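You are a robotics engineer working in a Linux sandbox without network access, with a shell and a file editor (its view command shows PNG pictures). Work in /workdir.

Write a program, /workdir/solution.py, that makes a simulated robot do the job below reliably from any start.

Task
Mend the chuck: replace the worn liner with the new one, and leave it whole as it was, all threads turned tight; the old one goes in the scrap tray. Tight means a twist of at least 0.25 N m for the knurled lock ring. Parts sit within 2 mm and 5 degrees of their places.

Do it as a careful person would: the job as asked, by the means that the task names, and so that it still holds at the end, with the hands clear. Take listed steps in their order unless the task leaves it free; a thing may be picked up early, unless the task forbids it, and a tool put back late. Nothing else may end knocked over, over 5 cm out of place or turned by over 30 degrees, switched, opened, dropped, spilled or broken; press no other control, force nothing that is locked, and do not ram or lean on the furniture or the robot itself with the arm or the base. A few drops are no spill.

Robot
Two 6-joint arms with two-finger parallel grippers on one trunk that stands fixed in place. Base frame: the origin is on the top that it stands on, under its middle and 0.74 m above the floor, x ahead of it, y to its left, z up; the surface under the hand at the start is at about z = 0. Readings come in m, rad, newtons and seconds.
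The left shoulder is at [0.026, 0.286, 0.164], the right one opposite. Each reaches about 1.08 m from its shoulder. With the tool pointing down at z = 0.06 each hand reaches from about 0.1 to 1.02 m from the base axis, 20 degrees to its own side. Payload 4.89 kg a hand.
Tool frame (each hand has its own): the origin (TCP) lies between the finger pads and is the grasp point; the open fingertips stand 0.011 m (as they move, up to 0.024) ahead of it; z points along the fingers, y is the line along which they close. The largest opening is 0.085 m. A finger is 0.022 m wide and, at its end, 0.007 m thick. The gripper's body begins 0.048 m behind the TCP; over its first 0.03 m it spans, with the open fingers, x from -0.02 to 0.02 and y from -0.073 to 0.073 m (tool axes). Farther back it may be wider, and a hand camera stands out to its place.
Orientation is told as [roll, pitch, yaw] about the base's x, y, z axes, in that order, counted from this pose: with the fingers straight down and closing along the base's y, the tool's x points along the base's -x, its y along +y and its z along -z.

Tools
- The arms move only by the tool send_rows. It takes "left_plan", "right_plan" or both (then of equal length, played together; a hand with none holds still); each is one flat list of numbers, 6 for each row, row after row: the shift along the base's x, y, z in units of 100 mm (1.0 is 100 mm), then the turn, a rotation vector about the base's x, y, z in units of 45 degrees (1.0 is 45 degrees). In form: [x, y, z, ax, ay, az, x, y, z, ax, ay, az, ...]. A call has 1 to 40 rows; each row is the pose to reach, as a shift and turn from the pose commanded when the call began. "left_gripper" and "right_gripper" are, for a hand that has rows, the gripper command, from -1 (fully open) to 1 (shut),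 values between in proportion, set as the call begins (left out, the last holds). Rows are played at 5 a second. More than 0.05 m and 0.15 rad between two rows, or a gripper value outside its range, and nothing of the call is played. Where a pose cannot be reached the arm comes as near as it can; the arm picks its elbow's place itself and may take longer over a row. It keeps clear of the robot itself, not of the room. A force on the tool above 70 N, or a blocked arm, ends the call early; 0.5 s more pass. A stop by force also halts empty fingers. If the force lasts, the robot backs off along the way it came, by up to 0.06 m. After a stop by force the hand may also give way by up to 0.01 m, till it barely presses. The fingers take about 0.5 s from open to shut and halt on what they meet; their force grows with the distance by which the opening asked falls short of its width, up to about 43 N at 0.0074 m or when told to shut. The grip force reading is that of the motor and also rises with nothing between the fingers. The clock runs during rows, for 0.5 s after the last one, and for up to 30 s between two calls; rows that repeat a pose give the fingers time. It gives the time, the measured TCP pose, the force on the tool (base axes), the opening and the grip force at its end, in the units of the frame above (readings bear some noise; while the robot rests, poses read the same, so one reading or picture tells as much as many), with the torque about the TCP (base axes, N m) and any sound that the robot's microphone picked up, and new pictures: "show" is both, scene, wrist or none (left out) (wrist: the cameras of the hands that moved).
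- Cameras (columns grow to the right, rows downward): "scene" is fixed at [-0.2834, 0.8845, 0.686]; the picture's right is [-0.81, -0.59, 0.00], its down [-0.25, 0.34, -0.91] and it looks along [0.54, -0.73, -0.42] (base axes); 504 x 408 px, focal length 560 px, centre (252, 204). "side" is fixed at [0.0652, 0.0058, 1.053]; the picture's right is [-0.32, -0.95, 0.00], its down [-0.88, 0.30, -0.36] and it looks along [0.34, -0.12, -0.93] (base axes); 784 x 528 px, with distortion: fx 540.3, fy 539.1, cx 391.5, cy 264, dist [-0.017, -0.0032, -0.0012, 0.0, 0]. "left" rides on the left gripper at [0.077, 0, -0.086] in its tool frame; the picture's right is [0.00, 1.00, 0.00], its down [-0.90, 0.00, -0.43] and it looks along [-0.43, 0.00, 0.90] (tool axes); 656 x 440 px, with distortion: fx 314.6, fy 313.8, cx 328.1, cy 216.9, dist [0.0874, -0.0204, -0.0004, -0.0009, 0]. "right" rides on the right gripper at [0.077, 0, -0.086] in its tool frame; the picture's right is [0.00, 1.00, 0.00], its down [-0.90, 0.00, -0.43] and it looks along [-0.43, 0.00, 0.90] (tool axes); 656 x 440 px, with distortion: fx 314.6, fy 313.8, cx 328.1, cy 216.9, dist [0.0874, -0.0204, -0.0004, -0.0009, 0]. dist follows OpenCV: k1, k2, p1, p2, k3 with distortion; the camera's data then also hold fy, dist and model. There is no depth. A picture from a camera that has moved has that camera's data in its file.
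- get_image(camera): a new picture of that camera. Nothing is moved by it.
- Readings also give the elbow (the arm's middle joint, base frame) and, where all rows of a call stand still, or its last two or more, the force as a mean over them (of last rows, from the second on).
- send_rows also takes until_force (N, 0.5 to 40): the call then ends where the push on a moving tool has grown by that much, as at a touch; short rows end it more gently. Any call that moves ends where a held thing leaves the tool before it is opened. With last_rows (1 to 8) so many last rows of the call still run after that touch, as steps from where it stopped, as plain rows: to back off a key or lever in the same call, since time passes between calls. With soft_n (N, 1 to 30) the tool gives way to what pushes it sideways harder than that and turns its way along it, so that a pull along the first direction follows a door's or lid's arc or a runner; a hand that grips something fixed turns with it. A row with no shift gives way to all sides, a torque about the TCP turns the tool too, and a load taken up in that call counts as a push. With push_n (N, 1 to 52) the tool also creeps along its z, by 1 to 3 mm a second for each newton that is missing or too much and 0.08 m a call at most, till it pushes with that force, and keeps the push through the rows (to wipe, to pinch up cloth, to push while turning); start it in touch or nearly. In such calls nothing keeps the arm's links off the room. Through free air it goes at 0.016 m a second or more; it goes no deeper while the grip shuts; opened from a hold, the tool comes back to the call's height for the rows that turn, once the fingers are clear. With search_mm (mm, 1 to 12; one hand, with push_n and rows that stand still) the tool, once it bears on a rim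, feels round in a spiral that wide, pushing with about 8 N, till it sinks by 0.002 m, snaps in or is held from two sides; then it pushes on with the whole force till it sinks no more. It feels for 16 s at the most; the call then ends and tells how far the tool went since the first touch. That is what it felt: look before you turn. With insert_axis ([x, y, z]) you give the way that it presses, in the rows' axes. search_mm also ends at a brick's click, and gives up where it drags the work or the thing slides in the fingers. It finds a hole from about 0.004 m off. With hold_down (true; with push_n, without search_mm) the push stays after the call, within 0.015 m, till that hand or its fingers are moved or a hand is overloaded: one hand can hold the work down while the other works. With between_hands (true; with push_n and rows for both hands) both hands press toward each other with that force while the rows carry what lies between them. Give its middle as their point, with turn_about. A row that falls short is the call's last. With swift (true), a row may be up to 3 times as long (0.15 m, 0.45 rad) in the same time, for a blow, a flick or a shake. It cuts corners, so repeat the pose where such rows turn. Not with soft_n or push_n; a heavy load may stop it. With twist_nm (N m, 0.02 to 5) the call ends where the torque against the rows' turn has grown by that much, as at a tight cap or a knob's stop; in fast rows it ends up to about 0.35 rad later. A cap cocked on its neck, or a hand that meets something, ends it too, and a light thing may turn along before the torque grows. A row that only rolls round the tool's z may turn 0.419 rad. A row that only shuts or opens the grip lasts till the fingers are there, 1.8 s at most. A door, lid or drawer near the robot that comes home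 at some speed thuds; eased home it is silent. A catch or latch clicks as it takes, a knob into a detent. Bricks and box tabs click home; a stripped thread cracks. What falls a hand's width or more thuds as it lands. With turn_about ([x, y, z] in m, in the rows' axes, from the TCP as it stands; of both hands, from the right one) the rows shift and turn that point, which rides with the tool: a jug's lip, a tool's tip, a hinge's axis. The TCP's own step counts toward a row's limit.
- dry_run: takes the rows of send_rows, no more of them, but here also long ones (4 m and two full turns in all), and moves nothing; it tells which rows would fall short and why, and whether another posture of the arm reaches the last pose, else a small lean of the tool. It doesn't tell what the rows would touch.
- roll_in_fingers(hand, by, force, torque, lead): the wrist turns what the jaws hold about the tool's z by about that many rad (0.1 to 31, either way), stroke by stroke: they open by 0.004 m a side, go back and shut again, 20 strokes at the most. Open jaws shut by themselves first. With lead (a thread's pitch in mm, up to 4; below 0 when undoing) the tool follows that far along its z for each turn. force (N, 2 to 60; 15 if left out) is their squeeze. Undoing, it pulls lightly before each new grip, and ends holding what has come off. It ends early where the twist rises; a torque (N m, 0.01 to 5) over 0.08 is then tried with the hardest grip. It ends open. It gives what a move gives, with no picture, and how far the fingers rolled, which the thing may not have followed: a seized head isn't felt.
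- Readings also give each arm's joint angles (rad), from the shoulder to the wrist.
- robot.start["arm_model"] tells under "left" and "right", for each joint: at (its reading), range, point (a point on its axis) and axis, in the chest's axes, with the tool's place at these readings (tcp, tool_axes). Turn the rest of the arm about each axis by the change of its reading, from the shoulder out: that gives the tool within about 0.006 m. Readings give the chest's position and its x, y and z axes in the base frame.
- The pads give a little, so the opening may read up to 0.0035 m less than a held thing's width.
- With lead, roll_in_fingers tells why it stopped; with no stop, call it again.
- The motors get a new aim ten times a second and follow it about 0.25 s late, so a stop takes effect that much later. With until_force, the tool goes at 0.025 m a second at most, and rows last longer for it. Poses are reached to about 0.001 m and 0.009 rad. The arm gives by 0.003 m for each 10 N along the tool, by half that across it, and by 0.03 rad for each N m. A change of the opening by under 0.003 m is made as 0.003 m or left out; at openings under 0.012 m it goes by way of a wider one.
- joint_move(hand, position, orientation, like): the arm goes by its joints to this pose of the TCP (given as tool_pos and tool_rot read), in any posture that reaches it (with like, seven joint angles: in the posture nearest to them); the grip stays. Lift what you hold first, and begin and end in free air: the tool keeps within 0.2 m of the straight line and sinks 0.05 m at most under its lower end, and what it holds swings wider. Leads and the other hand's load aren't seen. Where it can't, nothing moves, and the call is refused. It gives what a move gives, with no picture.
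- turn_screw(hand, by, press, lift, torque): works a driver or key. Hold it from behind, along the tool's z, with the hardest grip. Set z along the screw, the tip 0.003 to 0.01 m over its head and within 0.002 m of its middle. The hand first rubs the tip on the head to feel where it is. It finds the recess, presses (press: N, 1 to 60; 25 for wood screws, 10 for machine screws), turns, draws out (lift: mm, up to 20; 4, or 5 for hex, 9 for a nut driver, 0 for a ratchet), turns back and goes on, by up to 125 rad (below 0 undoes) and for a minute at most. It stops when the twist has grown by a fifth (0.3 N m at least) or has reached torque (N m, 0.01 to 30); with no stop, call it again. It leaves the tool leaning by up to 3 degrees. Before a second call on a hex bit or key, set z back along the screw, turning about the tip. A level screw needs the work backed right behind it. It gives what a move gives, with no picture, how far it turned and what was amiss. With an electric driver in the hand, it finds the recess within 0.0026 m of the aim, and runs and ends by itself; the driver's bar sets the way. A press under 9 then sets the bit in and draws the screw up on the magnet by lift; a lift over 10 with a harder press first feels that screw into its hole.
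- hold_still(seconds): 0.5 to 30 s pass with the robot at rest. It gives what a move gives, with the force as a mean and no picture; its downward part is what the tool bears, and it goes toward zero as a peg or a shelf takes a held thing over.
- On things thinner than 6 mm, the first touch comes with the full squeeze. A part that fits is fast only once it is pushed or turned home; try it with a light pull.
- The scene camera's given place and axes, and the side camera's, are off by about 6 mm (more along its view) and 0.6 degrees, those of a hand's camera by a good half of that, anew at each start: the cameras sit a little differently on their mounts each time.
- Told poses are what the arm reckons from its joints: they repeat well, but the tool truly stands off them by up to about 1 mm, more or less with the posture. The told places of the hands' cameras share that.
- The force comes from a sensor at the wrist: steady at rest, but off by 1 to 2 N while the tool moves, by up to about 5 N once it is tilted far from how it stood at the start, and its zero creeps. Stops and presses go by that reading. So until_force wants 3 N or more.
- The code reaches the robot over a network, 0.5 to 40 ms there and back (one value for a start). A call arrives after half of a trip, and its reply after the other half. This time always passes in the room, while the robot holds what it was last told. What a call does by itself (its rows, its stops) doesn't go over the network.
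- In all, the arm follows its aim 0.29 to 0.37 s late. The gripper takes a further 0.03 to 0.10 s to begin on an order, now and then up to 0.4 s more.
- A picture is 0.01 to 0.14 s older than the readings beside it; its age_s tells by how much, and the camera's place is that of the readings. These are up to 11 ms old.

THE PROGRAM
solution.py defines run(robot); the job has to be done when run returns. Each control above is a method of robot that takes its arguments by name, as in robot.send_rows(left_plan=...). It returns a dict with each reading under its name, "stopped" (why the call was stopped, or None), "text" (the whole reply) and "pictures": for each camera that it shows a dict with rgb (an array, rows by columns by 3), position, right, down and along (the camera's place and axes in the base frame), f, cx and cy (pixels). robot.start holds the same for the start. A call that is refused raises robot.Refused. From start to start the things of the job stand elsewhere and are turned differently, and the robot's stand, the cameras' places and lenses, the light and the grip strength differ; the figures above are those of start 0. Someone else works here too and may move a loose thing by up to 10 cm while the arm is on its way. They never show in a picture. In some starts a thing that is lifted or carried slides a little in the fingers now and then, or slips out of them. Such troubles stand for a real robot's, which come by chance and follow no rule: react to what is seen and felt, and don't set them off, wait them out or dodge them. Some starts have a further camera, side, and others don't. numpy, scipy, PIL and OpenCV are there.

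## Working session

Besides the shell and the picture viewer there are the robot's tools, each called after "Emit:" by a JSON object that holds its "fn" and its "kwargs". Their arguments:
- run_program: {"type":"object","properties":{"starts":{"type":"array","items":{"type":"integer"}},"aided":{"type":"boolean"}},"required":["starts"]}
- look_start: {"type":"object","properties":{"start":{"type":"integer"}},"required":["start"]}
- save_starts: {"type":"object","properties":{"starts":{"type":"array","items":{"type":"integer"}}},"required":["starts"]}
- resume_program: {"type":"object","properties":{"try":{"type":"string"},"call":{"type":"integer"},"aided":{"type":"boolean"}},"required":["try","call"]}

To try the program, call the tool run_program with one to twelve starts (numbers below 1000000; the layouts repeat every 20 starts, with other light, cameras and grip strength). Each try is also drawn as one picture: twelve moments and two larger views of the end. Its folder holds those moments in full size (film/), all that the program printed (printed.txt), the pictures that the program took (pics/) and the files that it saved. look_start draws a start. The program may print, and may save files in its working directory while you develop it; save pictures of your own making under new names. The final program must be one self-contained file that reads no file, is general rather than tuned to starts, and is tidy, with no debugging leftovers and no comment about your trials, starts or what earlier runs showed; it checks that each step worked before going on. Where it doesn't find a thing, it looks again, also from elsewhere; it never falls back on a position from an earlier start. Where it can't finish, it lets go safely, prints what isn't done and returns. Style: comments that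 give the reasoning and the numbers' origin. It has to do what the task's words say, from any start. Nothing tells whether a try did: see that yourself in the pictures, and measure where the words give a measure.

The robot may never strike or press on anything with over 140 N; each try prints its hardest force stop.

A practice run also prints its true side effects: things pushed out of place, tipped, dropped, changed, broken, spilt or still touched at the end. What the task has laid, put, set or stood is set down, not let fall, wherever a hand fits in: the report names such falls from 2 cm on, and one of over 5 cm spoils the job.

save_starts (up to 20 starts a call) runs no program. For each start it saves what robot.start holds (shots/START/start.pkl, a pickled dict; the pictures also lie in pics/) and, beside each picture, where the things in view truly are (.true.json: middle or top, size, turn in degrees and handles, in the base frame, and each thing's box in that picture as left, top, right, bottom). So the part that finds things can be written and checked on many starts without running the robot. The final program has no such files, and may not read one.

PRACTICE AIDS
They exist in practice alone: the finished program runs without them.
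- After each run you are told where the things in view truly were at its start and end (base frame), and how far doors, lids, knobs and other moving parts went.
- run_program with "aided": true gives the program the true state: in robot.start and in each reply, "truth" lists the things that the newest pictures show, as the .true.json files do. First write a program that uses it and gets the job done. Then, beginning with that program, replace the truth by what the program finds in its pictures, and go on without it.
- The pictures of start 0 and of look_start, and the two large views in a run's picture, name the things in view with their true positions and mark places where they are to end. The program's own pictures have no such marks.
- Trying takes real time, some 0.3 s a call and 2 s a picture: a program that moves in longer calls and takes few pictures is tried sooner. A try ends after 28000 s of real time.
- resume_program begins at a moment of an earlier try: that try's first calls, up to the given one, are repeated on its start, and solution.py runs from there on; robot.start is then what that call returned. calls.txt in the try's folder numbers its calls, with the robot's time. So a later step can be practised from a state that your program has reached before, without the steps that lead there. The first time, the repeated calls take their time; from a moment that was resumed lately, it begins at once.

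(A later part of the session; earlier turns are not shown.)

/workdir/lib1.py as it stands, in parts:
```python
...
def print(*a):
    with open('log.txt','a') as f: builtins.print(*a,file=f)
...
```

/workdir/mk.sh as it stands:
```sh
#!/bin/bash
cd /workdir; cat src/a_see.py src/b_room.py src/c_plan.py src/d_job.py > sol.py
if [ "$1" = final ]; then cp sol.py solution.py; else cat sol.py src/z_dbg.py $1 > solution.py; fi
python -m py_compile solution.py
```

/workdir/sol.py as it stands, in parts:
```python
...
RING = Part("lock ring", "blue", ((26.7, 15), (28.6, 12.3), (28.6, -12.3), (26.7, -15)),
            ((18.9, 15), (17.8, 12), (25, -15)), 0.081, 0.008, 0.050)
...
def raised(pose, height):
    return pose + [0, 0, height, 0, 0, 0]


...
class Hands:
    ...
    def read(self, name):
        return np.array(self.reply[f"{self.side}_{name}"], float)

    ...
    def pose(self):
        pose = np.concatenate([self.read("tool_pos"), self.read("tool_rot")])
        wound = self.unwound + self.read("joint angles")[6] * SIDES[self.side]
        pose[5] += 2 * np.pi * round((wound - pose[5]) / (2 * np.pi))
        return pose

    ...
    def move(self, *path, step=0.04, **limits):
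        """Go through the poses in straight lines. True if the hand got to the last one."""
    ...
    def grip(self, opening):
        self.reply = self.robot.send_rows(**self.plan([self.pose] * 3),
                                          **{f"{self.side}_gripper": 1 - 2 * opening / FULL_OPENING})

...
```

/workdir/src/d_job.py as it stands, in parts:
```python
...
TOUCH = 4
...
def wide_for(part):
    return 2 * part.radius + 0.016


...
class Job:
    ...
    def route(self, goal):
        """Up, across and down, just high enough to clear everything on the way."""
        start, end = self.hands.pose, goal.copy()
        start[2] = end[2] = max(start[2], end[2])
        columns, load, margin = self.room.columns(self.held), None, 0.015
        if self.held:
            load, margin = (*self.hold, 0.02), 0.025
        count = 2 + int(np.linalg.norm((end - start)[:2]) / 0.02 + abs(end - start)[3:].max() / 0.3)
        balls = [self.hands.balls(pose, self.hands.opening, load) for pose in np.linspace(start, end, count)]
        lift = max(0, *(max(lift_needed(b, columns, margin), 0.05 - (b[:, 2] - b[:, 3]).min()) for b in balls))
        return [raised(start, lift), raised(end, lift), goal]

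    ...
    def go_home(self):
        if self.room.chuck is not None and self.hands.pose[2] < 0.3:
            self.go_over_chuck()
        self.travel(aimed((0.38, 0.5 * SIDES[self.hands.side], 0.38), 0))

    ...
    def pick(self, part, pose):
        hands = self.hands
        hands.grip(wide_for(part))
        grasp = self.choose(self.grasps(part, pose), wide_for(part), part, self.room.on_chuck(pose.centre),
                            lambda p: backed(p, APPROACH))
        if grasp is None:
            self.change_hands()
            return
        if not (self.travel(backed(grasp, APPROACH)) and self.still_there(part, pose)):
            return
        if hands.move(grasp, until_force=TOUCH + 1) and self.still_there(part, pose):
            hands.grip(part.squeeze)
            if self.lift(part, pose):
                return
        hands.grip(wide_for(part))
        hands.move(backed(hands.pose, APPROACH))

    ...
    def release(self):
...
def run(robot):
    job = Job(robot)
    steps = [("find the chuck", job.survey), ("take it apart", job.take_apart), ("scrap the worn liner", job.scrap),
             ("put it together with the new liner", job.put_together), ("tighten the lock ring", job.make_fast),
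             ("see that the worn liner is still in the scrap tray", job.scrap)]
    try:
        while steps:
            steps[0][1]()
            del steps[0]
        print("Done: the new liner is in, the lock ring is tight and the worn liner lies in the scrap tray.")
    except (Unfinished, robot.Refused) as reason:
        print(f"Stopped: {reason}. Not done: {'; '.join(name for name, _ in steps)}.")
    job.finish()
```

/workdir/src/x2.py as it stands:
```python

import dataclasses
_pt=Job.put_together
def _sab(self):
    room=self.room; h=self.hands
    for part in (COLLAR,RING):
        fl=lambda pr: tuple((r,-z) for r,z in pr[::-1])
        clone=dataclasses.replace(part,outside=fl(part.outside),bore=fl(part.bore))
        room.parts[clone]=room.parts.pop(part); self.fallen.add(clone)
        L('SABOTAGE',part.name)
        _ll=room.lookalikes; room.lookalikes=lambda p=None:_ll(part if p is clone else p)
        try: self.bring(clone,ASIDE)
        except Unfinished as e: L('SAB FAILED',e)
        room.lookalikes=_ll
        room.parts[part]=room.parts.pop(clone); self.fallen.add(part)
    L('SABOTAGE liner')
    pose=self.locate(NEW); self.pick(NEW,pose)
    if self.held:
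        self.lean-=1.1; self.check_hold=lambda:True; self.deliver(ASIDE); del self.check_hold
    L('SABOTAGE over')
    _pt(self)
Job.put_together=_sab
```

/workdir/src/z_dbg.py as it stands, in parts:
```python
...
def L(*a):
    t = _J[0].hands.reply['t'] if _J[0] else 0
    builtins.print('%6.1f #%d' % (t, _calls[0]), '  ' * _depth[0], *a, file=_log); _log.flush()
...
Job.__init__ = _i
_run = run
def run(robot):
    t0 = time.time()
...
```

```bash
cd /workdir && python - <<'E'
p='src/d_job.py'; s=open(p).read()
def rep(a,b):
    global s
    assert s.count(a)==1,(a,s.count(a)); s=s.replace(a,b)
rep('''        if self.held:
            self.hands.move(raised(self.hands.pose, -self.hands.pose[2]), until_force=TOUCH)
            self.release()
        self.go_home()
''','''        hands = self.hands
        if self.held:
            hands.move(raised(hands.pose, -hands.pose[2]), until_force=TOUCH)
            self.release()
        elif hands.holding:
            hands.grip(wide_for(RING))
        self.go_home()
''')
rep("except (Unfinished, robot.Refused) as reason:","except Exception as reason:   # whatever it was, the hand still has to let go safely")
open(p,'w').write(s)
p='src/z_dbg.py'; s=open(p).read()
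rep("_run = run\n","""def _tb(name):
    f = getattr(Job, name)
    def g(self):
        try: return f(self)
        except Unfinished: raise
        except Exception:
            L(traceback.format_exc()); builtins.print(traceback.format_exc()[-1200:]); raise
    setattr(Job, name, g)
for _m in 'survey take_apart scrap put_together make_fast'.split(): _tb(_m)
_run = run
""")
open(p,'w').write(s)
E
./mk.sh src/x2.py; cat sab.py
```

```text
import sys,re,glob
for run in sorted(sum([glob.glob('runs/'+a+'*') for a in sys.argv[1:]],[])):
    print('=====',run); on=False; last=''
    for l in open(run+'/log.txt'):
        s=re.sub(r' +',' ',l.replace('Pose','')).strip()
        if 'SAB' in l: on=True; print(s)
        if not on: continue
        n=s.split()[1] if len(s.split())>1 else ''
        if '> bring' in l: print(s)
        m=re.search(r'fit \[shot\d+,shot\d+\] (.*?) \(.*tilt ([\d.]+) m ([\d.]+)\).*true tilt (\d+)',s)
        if m: print('  ',n,'see %s m%s TRUE %s'%m.group(2,3,4),end='')
        if '< choose None' in l: print(' N',end='')
        m=re.search(r'< lift (\w+)',s)
        if m: print(' lift',m.group(1)[0],last,end='')
        m=re.search(r'lean (\S+)',s)
        if m: last=m.group(1)
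        m=re.search(r'> lower \[[^\]]*\] (\S+) (\S+)',s)
        if m: print(' lower p%.2f y%.1f'%(float(m.group(1)),float(m.group(2))),end='')
        if '< lower False' in l: print(' F',end='')
        if '< still_there False' in l: print(' moved',end='')
        if '< check_hold False' in l: print(' DROP',end='')
        if '> locate' in l: print()
```

Emit:
{"fn": "run_program", "kwargs": {"starts": [21,24,26,28,29,31], "aided": true}}

```text
start 21: the program ran to its end; ended at 509 s after 383 calls; force stops 0; side effects: none; picture: runs/065_start21/film.png
truly, at the start (base frame, m): new liner middle [0.188, 0.116, 0.012], turned -166.0 degrees; brass collar middle [0.36, 0.1, 0.079], turned -90.0 degrees; knurled lock ring middle [0.36, 0.1, 0.075], turned -90.0 degrees; worn liner middle [0.36, 0.1, 0.07], turned -90.0 degrees; scrap tray top [0.233, -0.003, 0.004], turned -80.0 degrees; leaflet middle [0.602, 0.156, 0.133], turned -109.0 degrees; lotion bottle middle [0.67, -0.37, 0.072], turned -110.0 degrees
truly, at the end (base frame, m): new liner middle [0.461, 0.337, 0.02], turned -44.0 degrees; brass collar middle [0.375, -0.095, 0.008], turned -148.0 degrees; knurled lock ring middle [0.36, 0.255, 0.015], turned -4.0 degrees; worn liner middle [0.232, -0.003, 0.016], turned -94.0 degrees; scrap tray top [0.233, -0.003, 0.004], turned -80.0 degrees; lotion bottle middle [0.64, -0.5, 0.072], turned -82.0 degrees; lotion bottle middle [0.67, -0.37, 0.072], turned -110.0 degrees
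Stopped: _sab.<locals>.<lambda>() got an unexpected keyword argument 'play'. Not done: put it together with the new liner; tighten the lock ring; see that the worn liner is still in the scrap tray.
calls 383 shots 86 real 846

start 24: the program ran to its end; ended at 372 s after 297 calls; force stops 0; side effects: none; picture: runs/065_start24/film.png
truly, at the start (base frame, m): new liner middle [0.207, 0.248, 0.012], turned -124.0 degrees; brass collar middle [0.36, 0.1, 0.079], turned -90.0 degrees; knurled lock ring middle [0.36, 0.1, 0.075], turned -90.0 degrees; worn liner middle [0.36, 0.1, 0.07], turned -90.0 degrees; scrap tray top [0.314, -0.072, 0.004], turned -101.0 degrees; leaflet middle [0.616, 0.148, 0.133], turned -108.0 degrees; lotion bottle middle [0.67, -0.37, 0.072], turned -110.0 degrees; scrap tray middle [0.314, -0.072, 0.018], turned -101.0 degrees; lotion bottle middle [0.71, -0.445, 0.072], turned -96.0 degrees
truly, at the end (base frame, m): new liner middle [0.207, 0.248, 0.012], turned -124.0 degrees; brass collar middle [0.218, 0.065, 0.024], turned 155.0 degrees; knurled lock ring middle [0.362, 0.256, 0.015], turned -89.0 degrees; worn liner middle [0.313, -0.069, 0.016], turned -90.0 degrees; scrap tray top [0.314, -0.072, 0.004], turned -101.0 degrees; scrap tray middle [0.314, -0.072, 0.018], turned -101.0 degrees; leaflet middle [0.616, 0.148, 0.133], turned -108.0 degrees; lotion bottle middle [0.64, -0.5, 0.072], turned -82.0 degrees
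Stopped: Part(name='collar', colour='yellow', outside=((24, 7.7), (24, -6.6), (23.1, -7.7)), bore=((21, 7.7), (15.4, -2.7), (16.2, -7.7)), seat=0.0787, depth=0.0155, squeeze=0.043, soft=False). Not done: put it together with the new liner; tighten the lock ring; see that the worn liner is still in the scrap tray.
calls 297 shots 65 real 831

start 26: the program ran to its end; ended at 499 s after 298 calls; force stops 0; side effects: none; picture: runs/065_start26/film.png
truly, at the start (base frame, m): new liner middle [0.399, 0.313, 0.012], turned -147.0 degrees; brass collar middle [0.36, 0.1, 0.079], turned -90.0 degrees; knurled lock ring middle [0.36, 0.1, 0.075], turned -90.0 degrees; worn liner middle [0.36, 0.1, 0.07], turned -90.0 degrees; scrap tray top [0.235, 0.092, 0.004], turned -83.0 degrees; leaflet middle [0.576, 0.032, 0.133], turned -87.0 degrees; scrap tray middle [0.235, 0.092, 0.018], turned -83.0 degrees
truly, at the end (base frame, m): new liner middle [0.306, 0.258, 0.02], turned -67.0 degrees; brass collar middle [0.24, -0.06, 0.008], turned -168.0 degrees; knurled lock ring middle [0.361, -0.058, 0.015], turned -151.0 degrees; worn liner middle [0.234, 0.091, 0.016], turned -86.0 degrees; scrap tray top [0.235, 0.091, 0.004], turned -83.0 degrees; lotion bottle middle [0.64, -0.5, 0.072], turned -82.0 degrees; lotion bottle middle [0.67, -0.37, 0.072], turned -110.0 degrees
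Stopped: _sab.<locals>.<lambda>() got an unexpected keyword argument 'play'. Not done: put it together with the new liner; tighten the lock ring; see that the worn liner is still in the scrap tray.
calls 298 shots 88 real 761

start 28: the program ran to its end; ended at 523 s after 320 calls; force stops 0; side effects: none; picture: runs/065_start28/film.png
truly, at the start (base frame, m): new liner middle [0.228, 0.148, 0.012], turned 76.0 degrees; brass collar middle [0.31, 0.05, 0.079], turned -90.0 degrees; knurled lock ring middle [0.31, 0.05, 0.075], turned -90.0 degrees; worn liner middle [0.31, 0.05, 0.07], turned -90.0 degrees; scrap tray top [0.368, -0.158, 0.004], turned -111.0 degrees; leaflet middle [0.604, -0.043, 0.133], turned -91.0 degrees; scrap tray middle [0.368, -0.158, 0.018], turned -111.0 degrees; lotion bottle middle [0.62, -0.42, 0.072], turned -110.0 degrees
truly, at the end (base frame, m): new liner middle [0.221, -0.099, 0.012], turned 79.0 degrees; brass collar middle [0.422, 0.169, 0.008], turned 127.0 degrees; knurled lock ring middle [0.334, 0.251, 0.015], turned -45.0 degrees; worn liner middle [0.367, -0.157, 0.016], turned -91.0 degrees; scrap tray top [0.368, -0.158, 0.004], turned -111.0 degrees; lotion bottle middle [0.59, -0.55, 0.072], turned -82.0 degrees; lotion bottle middle [0.62, -0.42, 0.072], turned -110.0 degrees; lotion bottle middle [0.66, -0.495, 0.072], turned -96.0 degrees
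Stopped: _sab.<locals>.<lambda>() got an unexpected keyword argument 'play'. Not done: put it together with the new liner; tighten the lock ring; see that the worn liner is still in the scrap tray.
calls 320 shots 90 real 820

start 29: the program ran to its end; ended at 534 s after 318 calls; force stops 0; side effects: none; picture: runs/065_start29/film.png
truly, at the start (base frame, m): new liner middle [0.251, 0.178, 0.012], turned -165.0 degrees; brass collar middle [0.36, 0.1, 0.079], turned -90.0 degrees; knurled lock ring middle [0.36, 0.1, 0.075], turned -90.0 degrees; worn liner middle [0.36, 0.1, 0.07], turned -90.0 degrees; scrap tray top [0.423, -0.126, 0.004], turned -81.0 degrees; lotion bottle middle [0.67, -0.37, 0.072], turned -110.0 degrees; scrap tray middle [0.423, -0.126, 0.018], turned -81.0 degrees; lotion bottle middle [0.71, -0.445, 0.072], turned -96.0 degrees; lotion bottle middle [0.64, -0.5, 0.072], turned -82.0 degrees; leaflet middle [0.558, 0.17, 0.133], turned -89.0 degrees
truly, at the end (base frame, m): new liner middle [0.279, -0.069, 0.02], turned -159.0 degrees; brass collar middle [0.36, 0.255, 0.008], turned -10.0 degrees; knurled lock ring middle [0.221, 0.045, 0.015], turned -151.0 degrees; worn liner middle [0.422, -0.122, 0.016], turned -90.0 degrees; scrap tray top [0.423, -0.126, 0.004], turned -81.0 degrees; lotion bottle middle [0.64, -0.5, 0.072], turned -82.0 degrees; lotion bottle middle [0.67, -0.37, 0.072], turned -110.0 degrees
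Stopped: _sab.<locals>.<lambda>() got an unexpected keyword argument 'play'. Not done: put it together with the new liner; tighten the lock ring; see that the worn liner is still in the scrap tray.
calls 318 shots 89 real 807

start 31: the program ran to its end; ended at 561 s after 374 calls; force stops 2, the hardest at 70 N; side effects: none; picture: runs/065_start31/film.png
truly, at the start (base frame, m): new liner middle [0.177, 0.261, 0.012], turned -139.0 degrees; brass collar middle [0.21, 0.1, 0.079], turned -90.0 degrees; knurled lock ring middle [0.21, 0.1, 0.075], turned -90.0 degrees; worn liner middle [0.21, 0.1, 0.07], turned -90.0 degrees; scrap tray top [0.131, -0.096, 0.004], turned -101.0 degrees; leaflet middle [0.4, -0.012, 0.133], turned -94.0 degrees; scrap tray middle [0.131, -0.096, 0.018], turned -101.0 degrees
truly, at the end (base frame, m): new liner middle [0.387, 0.29, 0.022], turned -112.0 degrees; brass collar middle [0.306, 0.419, 0.008], turned -83.0 degrees; knurled lock ring middle [0.339, 0.3, 0.015], turned -44.0 degrees; worn liner middle [0.131, -0.095, 0.016], turned -90.0 degrees; scrap tray top [0.131, -0.096, 0.004], turned -101.0 degrees; lotion bottle middle [0.49, -0.5, 0.072], turned -82.0 degrees; leaflet middle [0.4, -0.012, 0.133], turned -94.0 degrees; lotion bottle middle [0.56, -0.445, 0.072], turned -96.0 degrees; lotion bottle middle [0.52, -0.37, 0.072], turned -110.0 degrees
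Stopped: I find no place to set the new liner down. Not done: put it together with the new liner; tighten the lock ring; see that the worn liner is still in the scrap tray.
calls 374 shots 91 real 909
```

```bash
cd /workdir && sed -i 's/self.check_hold=lambda:True/self.check_hold=lambda **k:True/' src/x2.py && python sab.py 065; echo; grep -n "70 N\|force on the tool was\|blocked" runs/065_start31/log.txt | cut -c1-300; awk '/SABOTAGE liner/,0' runs/065_start31/log.txt | grep -v "dry" | cut -c1-260 | tail -60
```

```text
===== runs/065_start21
290.2 #138 SABOTAGE collar
290.2 #138 > bring collar aside

   #145 see 179.2 m0.86 TRUE 0 lift T -2.697 lower p1.10 y-1.2
 N N   #219 see 90.7 m0.75 TRUE 90 lift T -1.117 lower p1.10 y-1.2
 N N   #295 see 3.1 m0.84 TRUE 180393.0 #295 SABOTAGE lock ring
393.0 #295 > bring lock ring aside

   #302 see 179.5 m0.93 TRUE 0 lift T -2.570 lower p1.10 y0.8
   #328 see 90.0 m0.92 TRUE 90 lift T -1.076 lower p1.08 y0.8
   #355 see 1.7 m0.88 TRUE 180463.9 #355 SABOTAGE liner

   #362 see 0.7 m0.93 TRUE 0 lift T -0.015 lower p1.10 y0.8===== runs/065_start24
297.7 #137 SABOTAGE collar
297.7 #137 > bring collar aside

   #143 see 178.9 m0.89 TRUE 0 lift T -2.690 lower p1.10 y-2.0
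 N N N N369.8 #295 SAB FAILED I cannot find the collar
===== runs/065_start26
288.0 #137 SABOTAGE collar
288.0 #137 > bring collar aside

   #144 see 178.8 m0.89 TRUE 0 lift T -2.694 lower p1.10 y-1.2
   #171 see 91.1 m0.85 TRUE 90 lift T -1.105 lower p1.10 y-1.2
   #198 see 2.8 m0.82 TRUE 180366.8 #198 SABOTAGE lock ring
366.8 #198 > bring lock ring aside

   #205 see 179.8 m0.93 TRUE 0 lift T -2.625 lower p1.10 y-1.2
   #232 see 90.0 m0.89 TRUE 90 moved
   #246 see 90.1 m0.90 TRUE 90 lift T -1.269 lower p1.10 y-1.2
   #272 see 2.0 m0.86 TRUE 180459.0 #272 SABOTAGE liner

   #279 see 0.9 m0.95 TRUE 0 lift T -0.005 lower p1.10 y0.4===== runs/065_start28
323.0 #161 SABOTAGE collar
323.0 #161 > bring collar aside

   #170 see 179.5 m0.90 TRUE 0 lift T -2.691 lower p1.10 y1.2
   #197 see 89.8 m0.86 TRUE 90 lift T -1.105 lower p1.10 y1.2
   #224 see 2.9 m0.91 TRUE 180408.7 #224 SABOTAGE lock ring
408.7 #224 > bring lock ring aside

   #230 see 179.5 m0.92 TRUE 0 lift T -2.568 lower p1.10 y0.4
   #261 see 89.7 m0.90 TRUE 90 lift T -1.078 lower p1.08 y0.4
   #288 see 1.8 m0.85 TRUE 180480.4 #288 SABOTAGE liner

   #295 see 0.2 m0.95 TRUE 0 lift T -0.012 lower p0.80 y0.0===== runs/065_start29
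311.1 #140 SABOTAGE collar
311.1 #140 > bring collar aside

   #149 see 179.1 m0.90 TRUE 0 moved
   #167 see 179.4 m0.86 TRUE 0 lift T -2.692 lower p1.10 y1.2
   #199 see 89.9 m0.85 TRUE 90 lift T -1.263 lower p1.10 y1.2
   #226 see 2.9 m0.93 TRUE 180414.6 #226 SABOTAGE lock ring
414.6 #226 > bring lock ring aside

   #233 see 179.7 m0.93 TRUE 0 lift T -2.574 lower p1.10 y-0.8
   #260 see 89.9 m0.85 TRUE 90 lift T -1.127 lower p1.10 y-0.8
   #287 see 2.0 m0.86 TRUE 180492.0 #287 SABOTAGE liner

   #293 see 0.3 m0.96 TRUE 0 lift T -0.012 lower p1.10 y-1.2===== runs/065_start31
305.2 #139 SABOTAGE collar
305.2 #139 > bring collar aside

   #146 see 178.4 m0.88 TRUE 0 moved
   #162 see 178.4 m0.90 TRUE 0 lift T -2.692 lower p1.10 y0.0
   #187 see 90.8 m0.81 TRUE 90 lift T -1.104 lower p1.09 y0.0
   #217 see 2.9 m0.91 TRUE 180403.3 #217 SABOTAGE lock ring
403.3 #217 > bring lock ring aside

   #224 see 179.5 m0.92 TRUE 0 lift T -2.569 lower p1.10 y0.0
   #257 see 90.3 m0.87 TRUE 90 lift T -1.261 lower p1.10 y0.0
   #286 see 2.0 m0.84 TRUE 180493.1 #286 SABOTAGE liner

 N   #295 see 0.9 m0.96 TRUE 0 lift T -0.309
336: 376.4 #198        move left [0.4647 0.2899 0.2429 0.     1.1    0.    ] -> [ 0.4587  0.2904  0.2453 -0.012   0.747  -0.003 ] F [ 1.3 -0.5 -0.2] False stopped in row 20 (left hand): the force on the tool passed its limit at 70 N (the readings are from 
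572: 520.6 #335      move left [0.4749 0.2903 0.2624 0.     1.1    0.    ] -> [ 0.4255  0.2848  0.2627  0.      0.965  -0.067 ] F [ 1.4 -0.2  1. ] False stopped in row 20 (left hand): the force on the tool passed its limit at 70 N (the readings are from 
577: 521.8 #337      move left [0.4649 0.3603 0.2627 0.     1.1    0.    ] -> [ 0.4252  0.2882  0.2633  0.002   0.965  -0.067 ] F [ 1.9 -0.5  0.8] False stopped in row 3 (left hand): the arm was blocked (hand on something outside); the commanded pose is 
582: 523.0 #339      move left [0.5432 0.293  0.2633 0.     1.1    0.4   ] -> [ 0.4237  0.2865  0.2657  0.002   0.976  -0.059 ] F [1.6 0.  0.5] False stopped in row 3 (left hand): the arm was blocked (hand on something outside); the commanded pose is 
587: 524.2 #341      move left [0.5349 0.3553 0.2657 0.     1.1    0.    ] -> [ 0.4213  0.2869  0.2699 -0.004   0.991  -0.066 ] F [2.2 0.1 0.9] False stopped in row 3 (left hand): the arm was blocked (hand on something outside); the commanded pose is 
592: 525.4 #343      move left [0.6032 0.253  0.2699 0.     1.1    0.4   ] -> [ 0.4202  0.2854  0.2718 -0.002   0.998  -0.059 ] F [ 1.7 -0.2  0.9] False stopped in row 3 (left hand): the arm was blocked (hand on something outside); the commanded pose is 
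597: 526.7 #345      move left [0.5049 0.4203 0.2718 0.     1.1    0.    ] -> [ 0.4198  0.2877  0.2726 -0.002   1.004  -0.061 ] F [ 1.4 -0.3  0.9] False stopped in row 3 (left hand): the arm was blocked (hand on something outside); the commanded pose is 
602: 527.9 #347      move left [0.4749 0.2903 0.2726 0.     1.1    0.    ] -> [ 0.4183  0.2872  0.275  -0.003   1.012  -0.063 ] F [2.1 0.  1. ] False stopped in row 3 (left hand): the arm was blocked (hand on something outside); the commanded pose is 
607: 529.1 #349      move left [0.4649 0.3603 0.275  0.     1.1    0.    ] -> [ 0.4173  0.2891  0.2765 -0.004   1.021  -0.066 ] F [-0.3 -0.5  1.4] False stopped in row 3 (left hand): the arm was blocked (hand on something outside); the commanded pose is 
612: 530.3 #351      move left [0.5432 0.293  0.2765 0.     1.1    0.4   ] -> [ 0.4164  0.287   0.2792 -0.005   1.03   -0.06  ] F [ 1.2 -0.5  0.2] False stopped in row 3 (left hand): the arm was blocked (hand on something outside); the commanded pose is 
617: 531.5 #353      move left [0.5349 0.3553 0.2792 0.     1.1    0.    ] -> [ 0.4151  0.287   0.2806 -0.008   1.038  -0.063 ] F [ 1.7 -0.4  0.7] False stopped in row 3 (left hand): the arm was blocked (hand on something outside); the commanded pose is 
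622: 532.7 #355      move left [0.6032 0.253  0.2806 0.     1.1    0.4   ] -> [ 0.4138  0.2854  0.283  -0.009   1.047  -0.057 ] F [ 1.5 -0.1  0.6] False stopped in row 3 (left hand): the arm was blocked (hand on something outside); the commanded pose is 
627: 534.0 #357      move left [0.5049 0.4203 0.283  0.     1.1    0.    ] -> [ 0.4133  0.2876  0.284  -0.009   1.053  -0.061 ] F [ 1.6 -0.6  0.7] False stopped in row 3 (left hand): the arm was blocked; the commanded pose is now the measured one 
632: 535.5 #359      move left [0.4749 0.2903 0.284  0.     1.1    0.    ] -> [ 0.4122  0.2871  0.2866 -0.012   1.059  -0.063 ] F [ 1.3 -0.3  0.9] False stopped in row 3 (left hand): the arm was blocked (hand on something outside); the commanded pose is 
637: 537.0 #361      move left [0.4649 0.3603 0.2866 0.     1.1    0.    ] -> [ 0.4108  0.2896  0.2893 -0.011   1.07   -0.07  ] F [ 1.6 -0.7  0.4] False stopped in row 3 (left hand): the arm was blocked (hand on something outside); the commanded pose is 
642: 538.4 #363      move left [0.5432 0.293  0.2893 0.     1.1    0.4   ] -> [ 0.4098  0.288   0.2913 -0.011   1.079  -0.064 ] F [ 1.4 -0.7  1. ] False stopped in row 3 (left hand): the arm was blocked (hand on something outside); the commanded pose is 
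647: 539.9 #365      move left [0.5349 0.3553 0.2913 0.     1.1    0.    ] -> [ 0.4086  0.2882  0.2936 -0.014   1.087  -0.068 ] F [2.2 0.1 0.7] False stopped in row 3 (left hand): the arm was blocked (hand on something outside); the commanded pose is 
652: 541.3 #367      move left [0.6032 0.253  0.2936 0.     1.1    0.4   ] -> [ 0.4072  0.2862  0.2967 -0.016   1.098  -0.063 ] F [ 1.5 -0.7  0.5] False stopped in row 3 (left hand): the arm was blocked (hand on something outside); the commanded pose is 
657: 542.9 #369      move left [0.5049 0.4203 0.2967 0.     1.1    0.    ] -> [ 0.4063  0.2885  0.2992 -0.016   1.108  -0.07  ] F [ 2.4 -0.6  0.8] False stopped in row 3 (left hand): the arm was blocked (hand on something outside); the commanded pose is 
663: 560.0 #373    move left [0.2091 0.0998 0.19   0.     0.     0.    ] -> [ 0.4347  0.2852  0.1927  0.003   1.105  -0.065 ] F [ 2.3 -0.4  1.4] False stopped in row 6 (left hand): the arm was blocked (forearm on something outside); the commanded pose 
664: 561.3 #374    move left [0.38 0.5  0.38 0.   0.   0.  ] -> [ 0.4301  0.2852  0.2599  0.007   1.124  -0.061 ] F [ 2.1 -0.7  1.9] False stopped in row 4 (left hand): the arm was blocked (hand on something outside); the commanded pose is 
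 527.9 #348      < choose [0.4649 0.3603 0.0272 0.     1.1    0.    ] 
 529.1 #349      move left [0.4649 0.3603 0.275  0.     1.1    0.    ] -> [ 0.4173  0.2891  0.2765 -0.004   1.021  -0.066 ] F [-0.3 -0.5  1.4] False stopped in row 3 (left hand): the arm was blocked (hand on something outside); the commanded pose is 
 529.1 #349    < lay False 
 529.1 #349    > lay _ 0.3
 529.1 #349      > choose
 529.1 #350      < choose [0.5432 0.293  0.0272 0.     1.1    0.4   ] 
 530.3 #351      move left [0.5432 0.293  0.2765 0.     1.1    0.4   ] -> [ 0.4164  0.287   0.2792 -0.005   1.03   -0.06  ] F [ 1.2 -0.5  0.2] False stopped in row 3 (left hand): the arm was blocked (hand on something outside); the commanded pose is 
 530.3 #351    < lay False 
 530.3 #351    > lay _ 0.3
 530.3 #351      > choose
 530.3 #352      < choose [0.5349 0.3553 0.0272 0.     1.1    0.    ] 
 531.5 #353      move left [0.5349 0.3553 0.2792 0.     1.1    0.    ] -> [ 0.4151  0.287   0.2806 -0.008   1.038  -0.063 ] F [ 1.7 -0.4  0.7] False stopped in row 3 (left hand): the arm was blocked (hand on something outside); the commanded pose is 
 531.5 #353    < lay False 
 531.5 #353    > lay _ 0.3
 531.5 #353      > choose
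 531.5 #354      < choose [0.6032 0.253  0.0272 0.     1.1    0.4   ] 
 532.7 #355      move left [0.6032 0.253  0.2806 0.     1.1    0.4   ] -> [ 0.4138  0.2854  0.283  -0.009   1.047  -0.057 ] F [ 1.5 -0.1  0.6] False stopped in row 3 (left hand): the arm was blocked (hand on something outside); the commanded pose is 
 532.7 #355    < lay False 
 532.7 #355    > lay _ 0.3
 532.7 #355      > choose
 532.7 #356      < choose [0.5049 0.4203 0.0272 0.     1.1    0.    ] 
 534.0 #357      move left [0.5049 0.4203 0.283  0.     1.1    0.    ] -> [ 0.4133  0.2876  0.284  -0.009   1.053  -0.061 ] F [ 1.6 -0.6  0.7] False stopped in row 3 (left hand): the arm was blocked; the commanded pose is now the measured one 
 534.0 #357    < lay False 
 534.0 #357    > lay _ 3.141592653589793
 534.0 #357      > choose
 534.0 #358      < choose [0.4749 0.2903 0.0272 0.     1.1    0.    ] 
 535.5 #359      move left [0.4749 0.2903 0.284  0.     1.1    0.    ] -> [ 0.4122  0.2871  0.2866 -0.012   1.059  -0.063 ] F [ 1.3 -0.3  0.9] False stopped in row 3 (left hand): the arm was blocked (hand on something outside); the commanded pose is 
 535.5 #359    < lay False 
 535.5 #359    > lay _ 3.141592653589793
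 535.5 #359      > choose
 535.5 #360      < choose [0.4649 0.3603 0.0272 0.     1.1    0.    ] 
 537.0 #361      move left [0.4649 0.3603 0.2866 0.     1.1    0.    ] -> [ 0.4108  0.2896  0.2893 -0.011   1.07   -0.07  ] F [ 1.6 -0.7  0.4] False stopped in row 3 (left hand): the arm was blocked (hand on something outside); the commanded pose is 
 537.0 #361    < lay False 
 537.0 #361    > lay _ 3.141592653589793
 537.0 #361      > choose
 537.0 #362      < choose [0.5432 0.293  0.0272 0.     1.1    0.4   ] 
 538.4 #363      move left [0.5432 0.293  0.2893 0.     1.1    0.4   ] -> [ 0.4098  0.288   0.2913 -0.011   1.079  -0.064 ] F [ 1.4 -0.7  1. ] False stopped in row 3 (left hand): the arm was blocked (hand on something outside); the commanded pose is 
 538.4 #363    < lay False 
 538.4 #363    > lay _ 3.141592653589793
 538.4 #363      > choose
 538.4 #364      < choose [0.5349 0.3553 0.0272 0.     1.1    0.    ] 
 539.9 #365      move left [0.5349 0.3553 0.2913 0.     1.1    0.    ] -> [ 0.4086  0.2882  0.2936 -0.014   1.087  -0.068 ] F [2.2 0.1 0.7] False stopped in row 3 (left hand): the arm was blocked (hand on something outside); the commanded pose is 
 539.9 #365    < lay False 
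 539.9 #365    > lay _ 3.141592653589793
 539.9 #365      > choose
 539.9 #366      < choose [0.6032 0.253  0.0272 0.     1.1    0.4   ] 
 541.3 #367      move left [0.6032 0.253  0.2936 0.     1.1    0.4   ] -> [ 0.4072  0.2862  0.2967 -0.016   1.098  -0.063 ] F [ 1.5 -0.7  0.5] False stopped in row 3 (left hand): the arm was blocked (hand on something outside); the commanded pose is 
 541.3 #367    < lay False 
 541.3 #367    > lay _ 3.141592653589793
 541.3 #367      > choose
 541.3 #368      < choose [0.5049 0.4203 0.0272 0.     1.1    0.    ] 
 542.9 #369      move left [0.5049 0.4203 0.2967 0.     1.1    0.    ] -> [ 0.4063  0.2885  0.2992 -0.016   1.108  -0.07  ] F [ 2.4 -0.6  0.8] False stopped in row 3 (left hand): the arm was blocked (hand on something outside); the commanded pose is 
 542.9 #369    < lay False 
 542.9 #369  > finish
 554.5 #370    move left [ 0.4063  0.2885  0.     -0.016   1.108  -0.07  ] -> [ 0.4063  0.2891  0.0325 -0.014   1.112  -0.069 ] F [ 1.9 -0.7  1.2] False stopped in row 8 (left hand): the force on the tool changed by as much as was asked; the commanded p 
 554.5 #370    > release
 557.5 #372    < release None 
 560.0 #373    move left [0.2091 0.0998 0.19   0.     0.     0.    ] -> [ 0.4347  0.2852  0.1927  0.003   1.105  -0.065 ] F [ 2.3 -0.4  1.4] False stopped in row 6 (left hand): the arm was blocked (forearm on something outside); the commanded pose 
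 561.3 #374    move left [0.38 0.5  0.38 0.   0.   0.  ] -> [ 0.4301  0.2852  0.2599  0.007   1.124  -0.061 ] F [ 2.1 -0.7  1.9] False stopped in row 4 (left hand): the arm was blocked (hand on something outside); the commanded pose is 
 561.3 #374  < finish None 
```

```bash
cd /workdir && awk '/SABOTAGE collar/,0' runs/065_start24/log.txt | grep -v "dry\|> \(choose\|check_hold\|still\|go_above\)" | cut -c1-230 | head -120
```

```text
 297.7 #137  SABOTAGE collar
 297.7 #137  > bring collar aside
 297.7 #137    > locate collar
 297.7 #137      > inspect collar [0.2211 0.0686 0.0095] [ 0.0007 -0.0011  1.    ]
 297.7 #138          < choose [0.2211 0.0686 0.1195 0.     0.     0.    ] 
 301.1 #139        < go_above True 
 301.1 #140        tray shot44 Pose([ 0.3118 -0.0682  0.    ] tilt 0.0 m 0.45)
 301.1 #141        < choose [0.2208 0.1385 0.1198 0.004  0.003  0.002 ] 
 303.1 #143        fit [shot44,shot45] collar Pose([0.2206 0.0703 0.0073] tilt 178.9 m 0.89) line 0.89 cover 0.93 ERR [-0.4  0.3 -0.7] true tilt 0
 303.1 #143      < inspect Pose([0.2206 0.0703 0.0073] tilt 178.9 m 0.89) 
 303.1 #143    < locate Pose([0.2206 0.0703 0.0073] tilt 178.9 m 0.89) 
 303.1 #143    > lies_right collar Pose([0.2206 0.0703 0.0073] tilt 178.9 m 0.89) aside
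 303.1 #143    < lies_right False 
 303.1 #143    > pick collar Pose([0.2206 0.0703 0.0073] tilt 178.9 m 0.89)
 305.8 #145      < choose [ 0.2154  0.0703  0.0254  0.     -0.45    0.    ] 
 309.5 #147        fit [shot46] collar Pose([0.2209 0.0704 0.0075] tilt 179.9 m 0.94) line 0.94 cover 0.94 ERR [-0.1  0.4 -0.5] true tilt 0
 309.5 #147      < still_there True 
 312.3 #148      move left [ 0.2154  0.0703  0.0254  0.     -0.45    0.    ] -> [ 0.2157  0.0705  0.025   0.004  -0.448   0.    ] F [-0.3  1.6  0.5] True  
 312.3 #149        fit [shot47] collar Pose([0.221  0.0704 0.0071] tilt 179.9 m 0.91) line 0.91 cover 0.94 ERR [ 0.   0.4 -0.9] true tilt 0
 312.3 #149      < still_there True 
 313.9 #150      > lift collar Pose([0.2206 0.0703 0.0073] tilt 178.9 m 0.89)
 316.0 #151        move left [ 0.2156  0.0706  0.0552 -0.002  -0.452   0.003 ] -> [ 0.2158  0.0707  0.0552 -0.002  -0.452   0.002 ] F [ 0.3  1.7 -1.2] True  
 316.0 #152          fit [shot48] collar Pose([0.2212 0.071  0.0374] tilt 179.8 m 0.86) line 0.86 cover 0.93 ERR [ 0.2  1.  -0.6] true tilt 0
 316.0 #152          tray shot48 Pose([ 0.3135 -0.0685  0.    ] tilt 0.0 m 0.41)
 316.0 #152        < check_hold True hold [-0.0029  0.0003 -0.0184] lean -2.690
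 316.0 #152      < lift True 
 316.0 #152    < pick None 
 316.0 #152    > deliver aside
 316.0 #152      > lay _ 0.3
 316.0 #154        < choose [ 0.2124  0.049   0.0299  0.      1.1    -2.    ] 
 321.9 #156          fit [shot49] collar Pose([0.2199 0.0649 0.0825] tilt 91.3 m 0.84) line 0.84 cover 0.93 ERR [-0.1  0.9 -0.5] true tilt 89
 321.9 #156        < check_hold True hold [-0.0029 -0.0007 -0.0187] lean -2.691
 324.6 #157        move left [ 0.2131  0.0484  0.06    0.      1.1    -2.    ] -> [ 0.213   0.0488  0.0597  0.003   1.101  -1.997 ] F [ 0.7 -0.3 -1.1] True  
 324.6 #158          fit [shot50] collar Pose([0.2198 0.0654 0.0537] tilt 91.1 m 0.89) line 0.89 cover 0.93 ERR [-0.2  1.4 -0.3] true tilt 89
 324.6 #158        < check_hold True hold [-0.0028 -0.0007 -0.0187] lean -2.690
 324.6 #158        > lower [0.22  0.065 0.   ] 1.1000000000000014 -2.0
 330.4 #162          move left [ 0.2132  0.0484  0.0252  0.      1.1    -2.    ] -> [ 0.2135  0.0485  0.03    0.002   1.105  -1.998 ] F [ 0.5 -0.9  0.2] False stopped in row 2 (left hand): the force on the tool changed by as much 
 330.4 #163            fit [shot51] collar Pose([0.2206 0.0652 0.0241] tilt 90.4 m 0.88) line 0.88 cover 0.95 ERR [-0.4  1.2  0.1] true tilt 90
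 330.4 #163          < check_hold True hold [-0.0028 -0.0005 -0.0189] lean -2.683
 330.4 #163        < lower True 
 330.4 #163        > release
 333.4 #165          move left [ 0.1968  0.0119  0.0502  0.      1.105  -1.998 ] -> [ 0.2082  0.0363  0.037   0.002   1.105  -1.998 ] F [ 0.6 -0.3 -0.2] False  
 333.4 #165        < release None 
 333.4 #165      < lay True 
 333.4 #165    < deliver None 
 333.4 #165    > locate collar
 333.4 #165      > inspect collar [0.2206 0.0652 0.0241] [ 0.4159  0.9094 -0.0068]
 333.4 #186          < choose None 
 333.4 #186          > change_hands
 334.8 #187            move left [0.359  0.1004 0.19   0.     0.     0.    ] -> [ 0.2083  0.0363  0.037   0.002   1.105  -1.998 ] F [ 0.6 -0.2 -0.6] False  
 335.8 #188            move left [0.38 0.5  0.38 0.   0.   0.  ] -> [ 0.2083  0.0363  0.037   0.002   1.105  -1.998 ] F [ 0.7 -0.4 -0.5] False  
 335.8 #188          < change_hands None 
 336.9 #189          move right [0.3596 0.1003 0.19   0.     0.     0.    ] -> [ 0.3801 -0.5001  0.3796  0.002   0.002  -0.004 ] F [-0.2  0.7  0.7] False  
 336.9 #210          < choose None 
 336.9 #210          > change_hands
 339.4 #211          < change_hands None 
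 339.4 #211        < go_above False 
 339.4 #211      < inspect None 
 340.3 #212      move left [0.359  0.1004 0.19   0.     0.     0.    ] -> [ 0.2083  0.0363  0.037   0.002   1.105  -1.998 ] F [ 0.5 -0.5 -0.6] False  
 341.2 #213      move left [0.3  0.25 0.4  0.   0.3  0.  ] -> [ 0.2083  0.0363  0.037   0.002   1.105  -1.998 ] F [ 0.7 -0.3 -0.4] False  
 341.2 #214      > inspect collar [0.223  0.0814 0.0077]
 341.2 #235          < choose None 
 341.2 #235          > change_hands
 342.6 #236            move left [0.359  0.1004 0.19   0.     0.     0.    ] -> [ 0.2083  0.0363  0.037   0.002   1.105  -1.998 ] F [ 0.5 -0.4 -0.4] False  
 343.6 #237            move left [0.38 0.5  0.38 0.   0.   0.  ] -> [ 0.2083  0.0363  0.037   0.002   1.105  -1.998 ] F [ 0.5 -0.5 -0.5] False  
 343.6 #237          < change_hands None 
 344.7 #238          move right [0.3596 0.1003 0.19   0.     0.     0.    ] -> [ 0.3801 -0.5     0.3796  0.002   0.002  -0.004 ] F [0.4 0.4 0.6] False  
 344.7 #259          < choose None 
 344.7 #259          > change_hands
 347.2 #260          < change_hands None 
 347.2 #260        < go_above False 
 347.2 #260      < inspect None 
 348.1 #261      move left [0.359  0.1004 0.19   0.     0.     0.    ] -> [ 0.2083  0.0363  0.037   0.002   1.105  -1.998 ] F [ 0.6 -0.4 -0.6] False  
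 349.0 #262      move left [0.4 0.  0.4 0.  0.3 0. ] -> [ 0.2083  0.0363  0.037   0.002   1.105  -1.998 ] F [ 0.6 -0.4 -0.6] False  
 349.9 #264      move left [0.359  0.1004 0.19   0.     0.     0.    ] -> [ 0.2083  0.0363  0.037   0.002   1.105  -1.998 ] F [ 0.6 -0.5 -0.7] False  
 350.9 #265      move left [0.22 0.1  0.38 0.   0.44 0.  ] -> [ 0.2083  0.0363  0.037   0.002   1.105  -1.998 ] F [ 0.8 -0.4 -0.4] False  
 351.8 #267      move left [0.359  0.1004 0.19   0.     0.     0.    ] -> [ 0.2083  0.0363  0.037   0.002   1.105  -1.998 ] F [ 0.5 -0.3 -0.4] False  
 352.7 #268      move left [ 0.3  -0.05  0.4   0.    0.    0.  ] -> [ 0.2083  0.0363  0.037   0.002   1.105  -1.998 ] F [ 0.6 -0.4 -0.6] False  
 353.7 #270      move left [0.359  0.1004 0.19   0.     0.     0.    ] -> [ 0.2083  0.0363  0.037   0.002   1.105  -1.998 ] F [ 0.8 -0.3 -0.6] False  
 354.6 #271      move left [ 0.58 -0.05  0.4   0.    0.3   0.  ] -> [ 0.2083  0.0363  0.037   0.002   1.105  -1.998 ] F [ 0.6 -0.3 -0.5] False  
 355.6 #273      move left [0.359  0.1004 0.19   0.     0.     0.    ] -> [ 0.2083  0.0363  0.037   0.002   1.105  -1.998 ] F [ 0.8 -0.3 -0.5] False  
 356.5 #274      move left [0.55 0.25 0.4  0.   0.3  0.  ] -> [ 0.2083  0.0363  0.037   0.002   1.105  -1.998 ] F [ 0.6 -0.5 -0.4] False  
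 357.5 #276      move left [0.359  0.1004 0.19   0.     0.     0.    ] -> [ 0.2083  0.0363  0.037   0.002   1.105  -1.998 ] F [ 0.5 -0.4 -0.5] False  
 358.4 #277      move left [0.42 0.45 0.4  0.   0.44 0.  ] -> [ 0.2083  0.0363  0.037   0.002   1.105  -1.998 ] F [ 0.7 -0.3 -0.4] False  
 358.4 #278      > change_hands
 359.3 #279        move left [0.359  0.1004 0.19   0.     0.     0.    ] -> [ 0.2083  0.0363  0.037   0.002   1.105  -1.998 ] F [ 0.6 -0.4 -0.3] False  
 360.3 #280        move left [0.38 0.5  0.38 0.   0.   0.  ] -> [ 0.2083  0.0363  0.037   0.002   1.105  -1.998 ] F [ 0.7 -0.5 -0.6] False  
 360.3 #280      < change_hands None 
 361.4 #281      move right [ 0.3  -0.25  0.4   0.    0.3   0.  ] -> [ 0.379  -0.4991  0.3994  0.002   0.002   0.007 ] F [0.4 0.1 0.5] False  
 362.6 #283      move right [0.4 0.  0.4 0.  0.3 0. ] -> [ 0.379  -0.499   0.4004  0.002   0.001   0.005 ] F [0.6 0.3 0.6] False  
 363.7 #285      move right [ 0.22 -0.1   0.38  0.    0.44  0.  ] -> [ 0.379  -0.499   0.4004  0.002   0.001   0.005 ] F [ 0.3 -0.1  0.4] False  
 364.9 #287      move right [0.3  0.05 0.4  0.   0.   0.  ] -> [ 0.379  -0.499   0.4004  0.002   0.001   0.005 ] F [0.4 0.1 0.4] False  
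 366.1 #289      move right [0.58 0.05 0.4  0.   0.3  0.  ] -> [ 0.379  -0.499   0.4004  0.002   0.001   0.005 ] F [0.2 0.5 0.6] False  
 367.2 #291      move right [ 0.55 -0.25  0.4   0.    0.3   0.  ] -> [ 0.379  -0.499   0.4004  0.002   0.001   0.005 ] F [0.7 0.2 0.4] False  
 368.4 #293      move right [ 0.42 -0.45  0.4   0.    0.44  0.  ] -> [ 0.379  -0.499   0.4004  0.002   0.001   0.005 ] F [0.4 0.4 0.5] False  
 368.4 #294      > change_hands
 369.8 #295        move right [ 0.38 -0.5   0.38  0.    0.    0.  ] -> [ 0.3801 -0.4992  0.3925 -0.007   0.004  -0.004 ] F [0.2 0.1 1. ] False  
 369.8 #295      < change_hands None 
 369.8 #295  SAB FAILED I cannot find the collar
 369.8 #295  > finish
 370.7 #296    move left [0.359  0.1004 0.19   0.     0.     0.    ] -> [ 0.2083  0.0363  0.037   0.002   1.105  -1.998 ] F [ 0.7 -0.2 -0.6] False  
 371.6 #297    move left [0.38 0.5  0.38 0.   0.   0.  ] -> [ 0.2083  0.0363  0.037   0.002   1.105  -1.998 ] F [ 0.9 -0.3 -0.4] False  
 371.6 #297  < finish None 
```

```bash
cd /workdir && ls runs/065_start31/film | head -20; ls shots | tr '\n' ' '; cat shots/11/pics/*scene*true.json | head -c 2500; ls shots/11/pics
```

```text
00_0s.png
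01_20s.png
02_44s.png
03_66s.png
04_84s.png
05_204s.png
06_249s.png
07_294s.png
08_348s.png
09_411s.png
10_482s.png
11_561s.png
0 1 10 11 13 14 15 16 17 18 19 2 3 4 5 6 7 8 9 {"time_s": 0.0, "things": [{"name": "new liner", "centre": [0.177, 0.261, 0.012], "size": [0.04, 0.04, 0.024], "yaw": -139.0, "tilt": 0, "foot_top_z": [0.0, 0.024], "box": [184, 217, 204, 236]}, {"name": "brass collar", "centre": [0.21, 0.1, 0.079], "size": [0.049, 0.049, 0.016], "yaw": -90.0, "tilt": 0, "foot_top_z": [0.071, 0.086], "box": [215, 220, 237, 226]}, {"name": "knurled lock ring", "centre": [0.21, 0.1, 0.075], "size": [0.058, 0.058, 0.03], "yaw": -90.0, "tilt": 0, "foot_top_z": [0.06, 0.09], "box": [208, 216, 243, 247]}, {"name": "worn liner", "centre": [0.21, 0.1, 0.07], "size": [0.04, 0.04, 0.024], "yaw": -90.0, "tilt": 0, "foot_top_z": [0.058, 0.082], "box": [217, 224, 234, 228]}, {"name": "scrap tray", "top": [0.131, -0.096, 0.004], "size": [0.104, 0.084], "yaw": -101.0}, {"name": "leaflet", "centre": [0.4, -0.012, 0.133], "size": [0.42, 0.193, 0.265], "yaw": -94.0, "tilt": 0, "foot_top_z": [0.0, 0.265], "box": [270, 98, 494, 389]}, {"name": "scrap tray", "centre": [0.131, -0.096, 0.018], "size": [0.12, 0.1, 0.035], "yaw": -101.0, "tilt": 0, "foot_top_z": [0.0, 0.035], "box": [160, 302, 239, 378]}]}000_left.json
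000_left.png
000_left.true.json
000_right.json
000_right.png
000_right.true.json
000_scene.json
000_scene.png
000_scene.true.json
000_side.json
000_side.png
000_side.true.json
```

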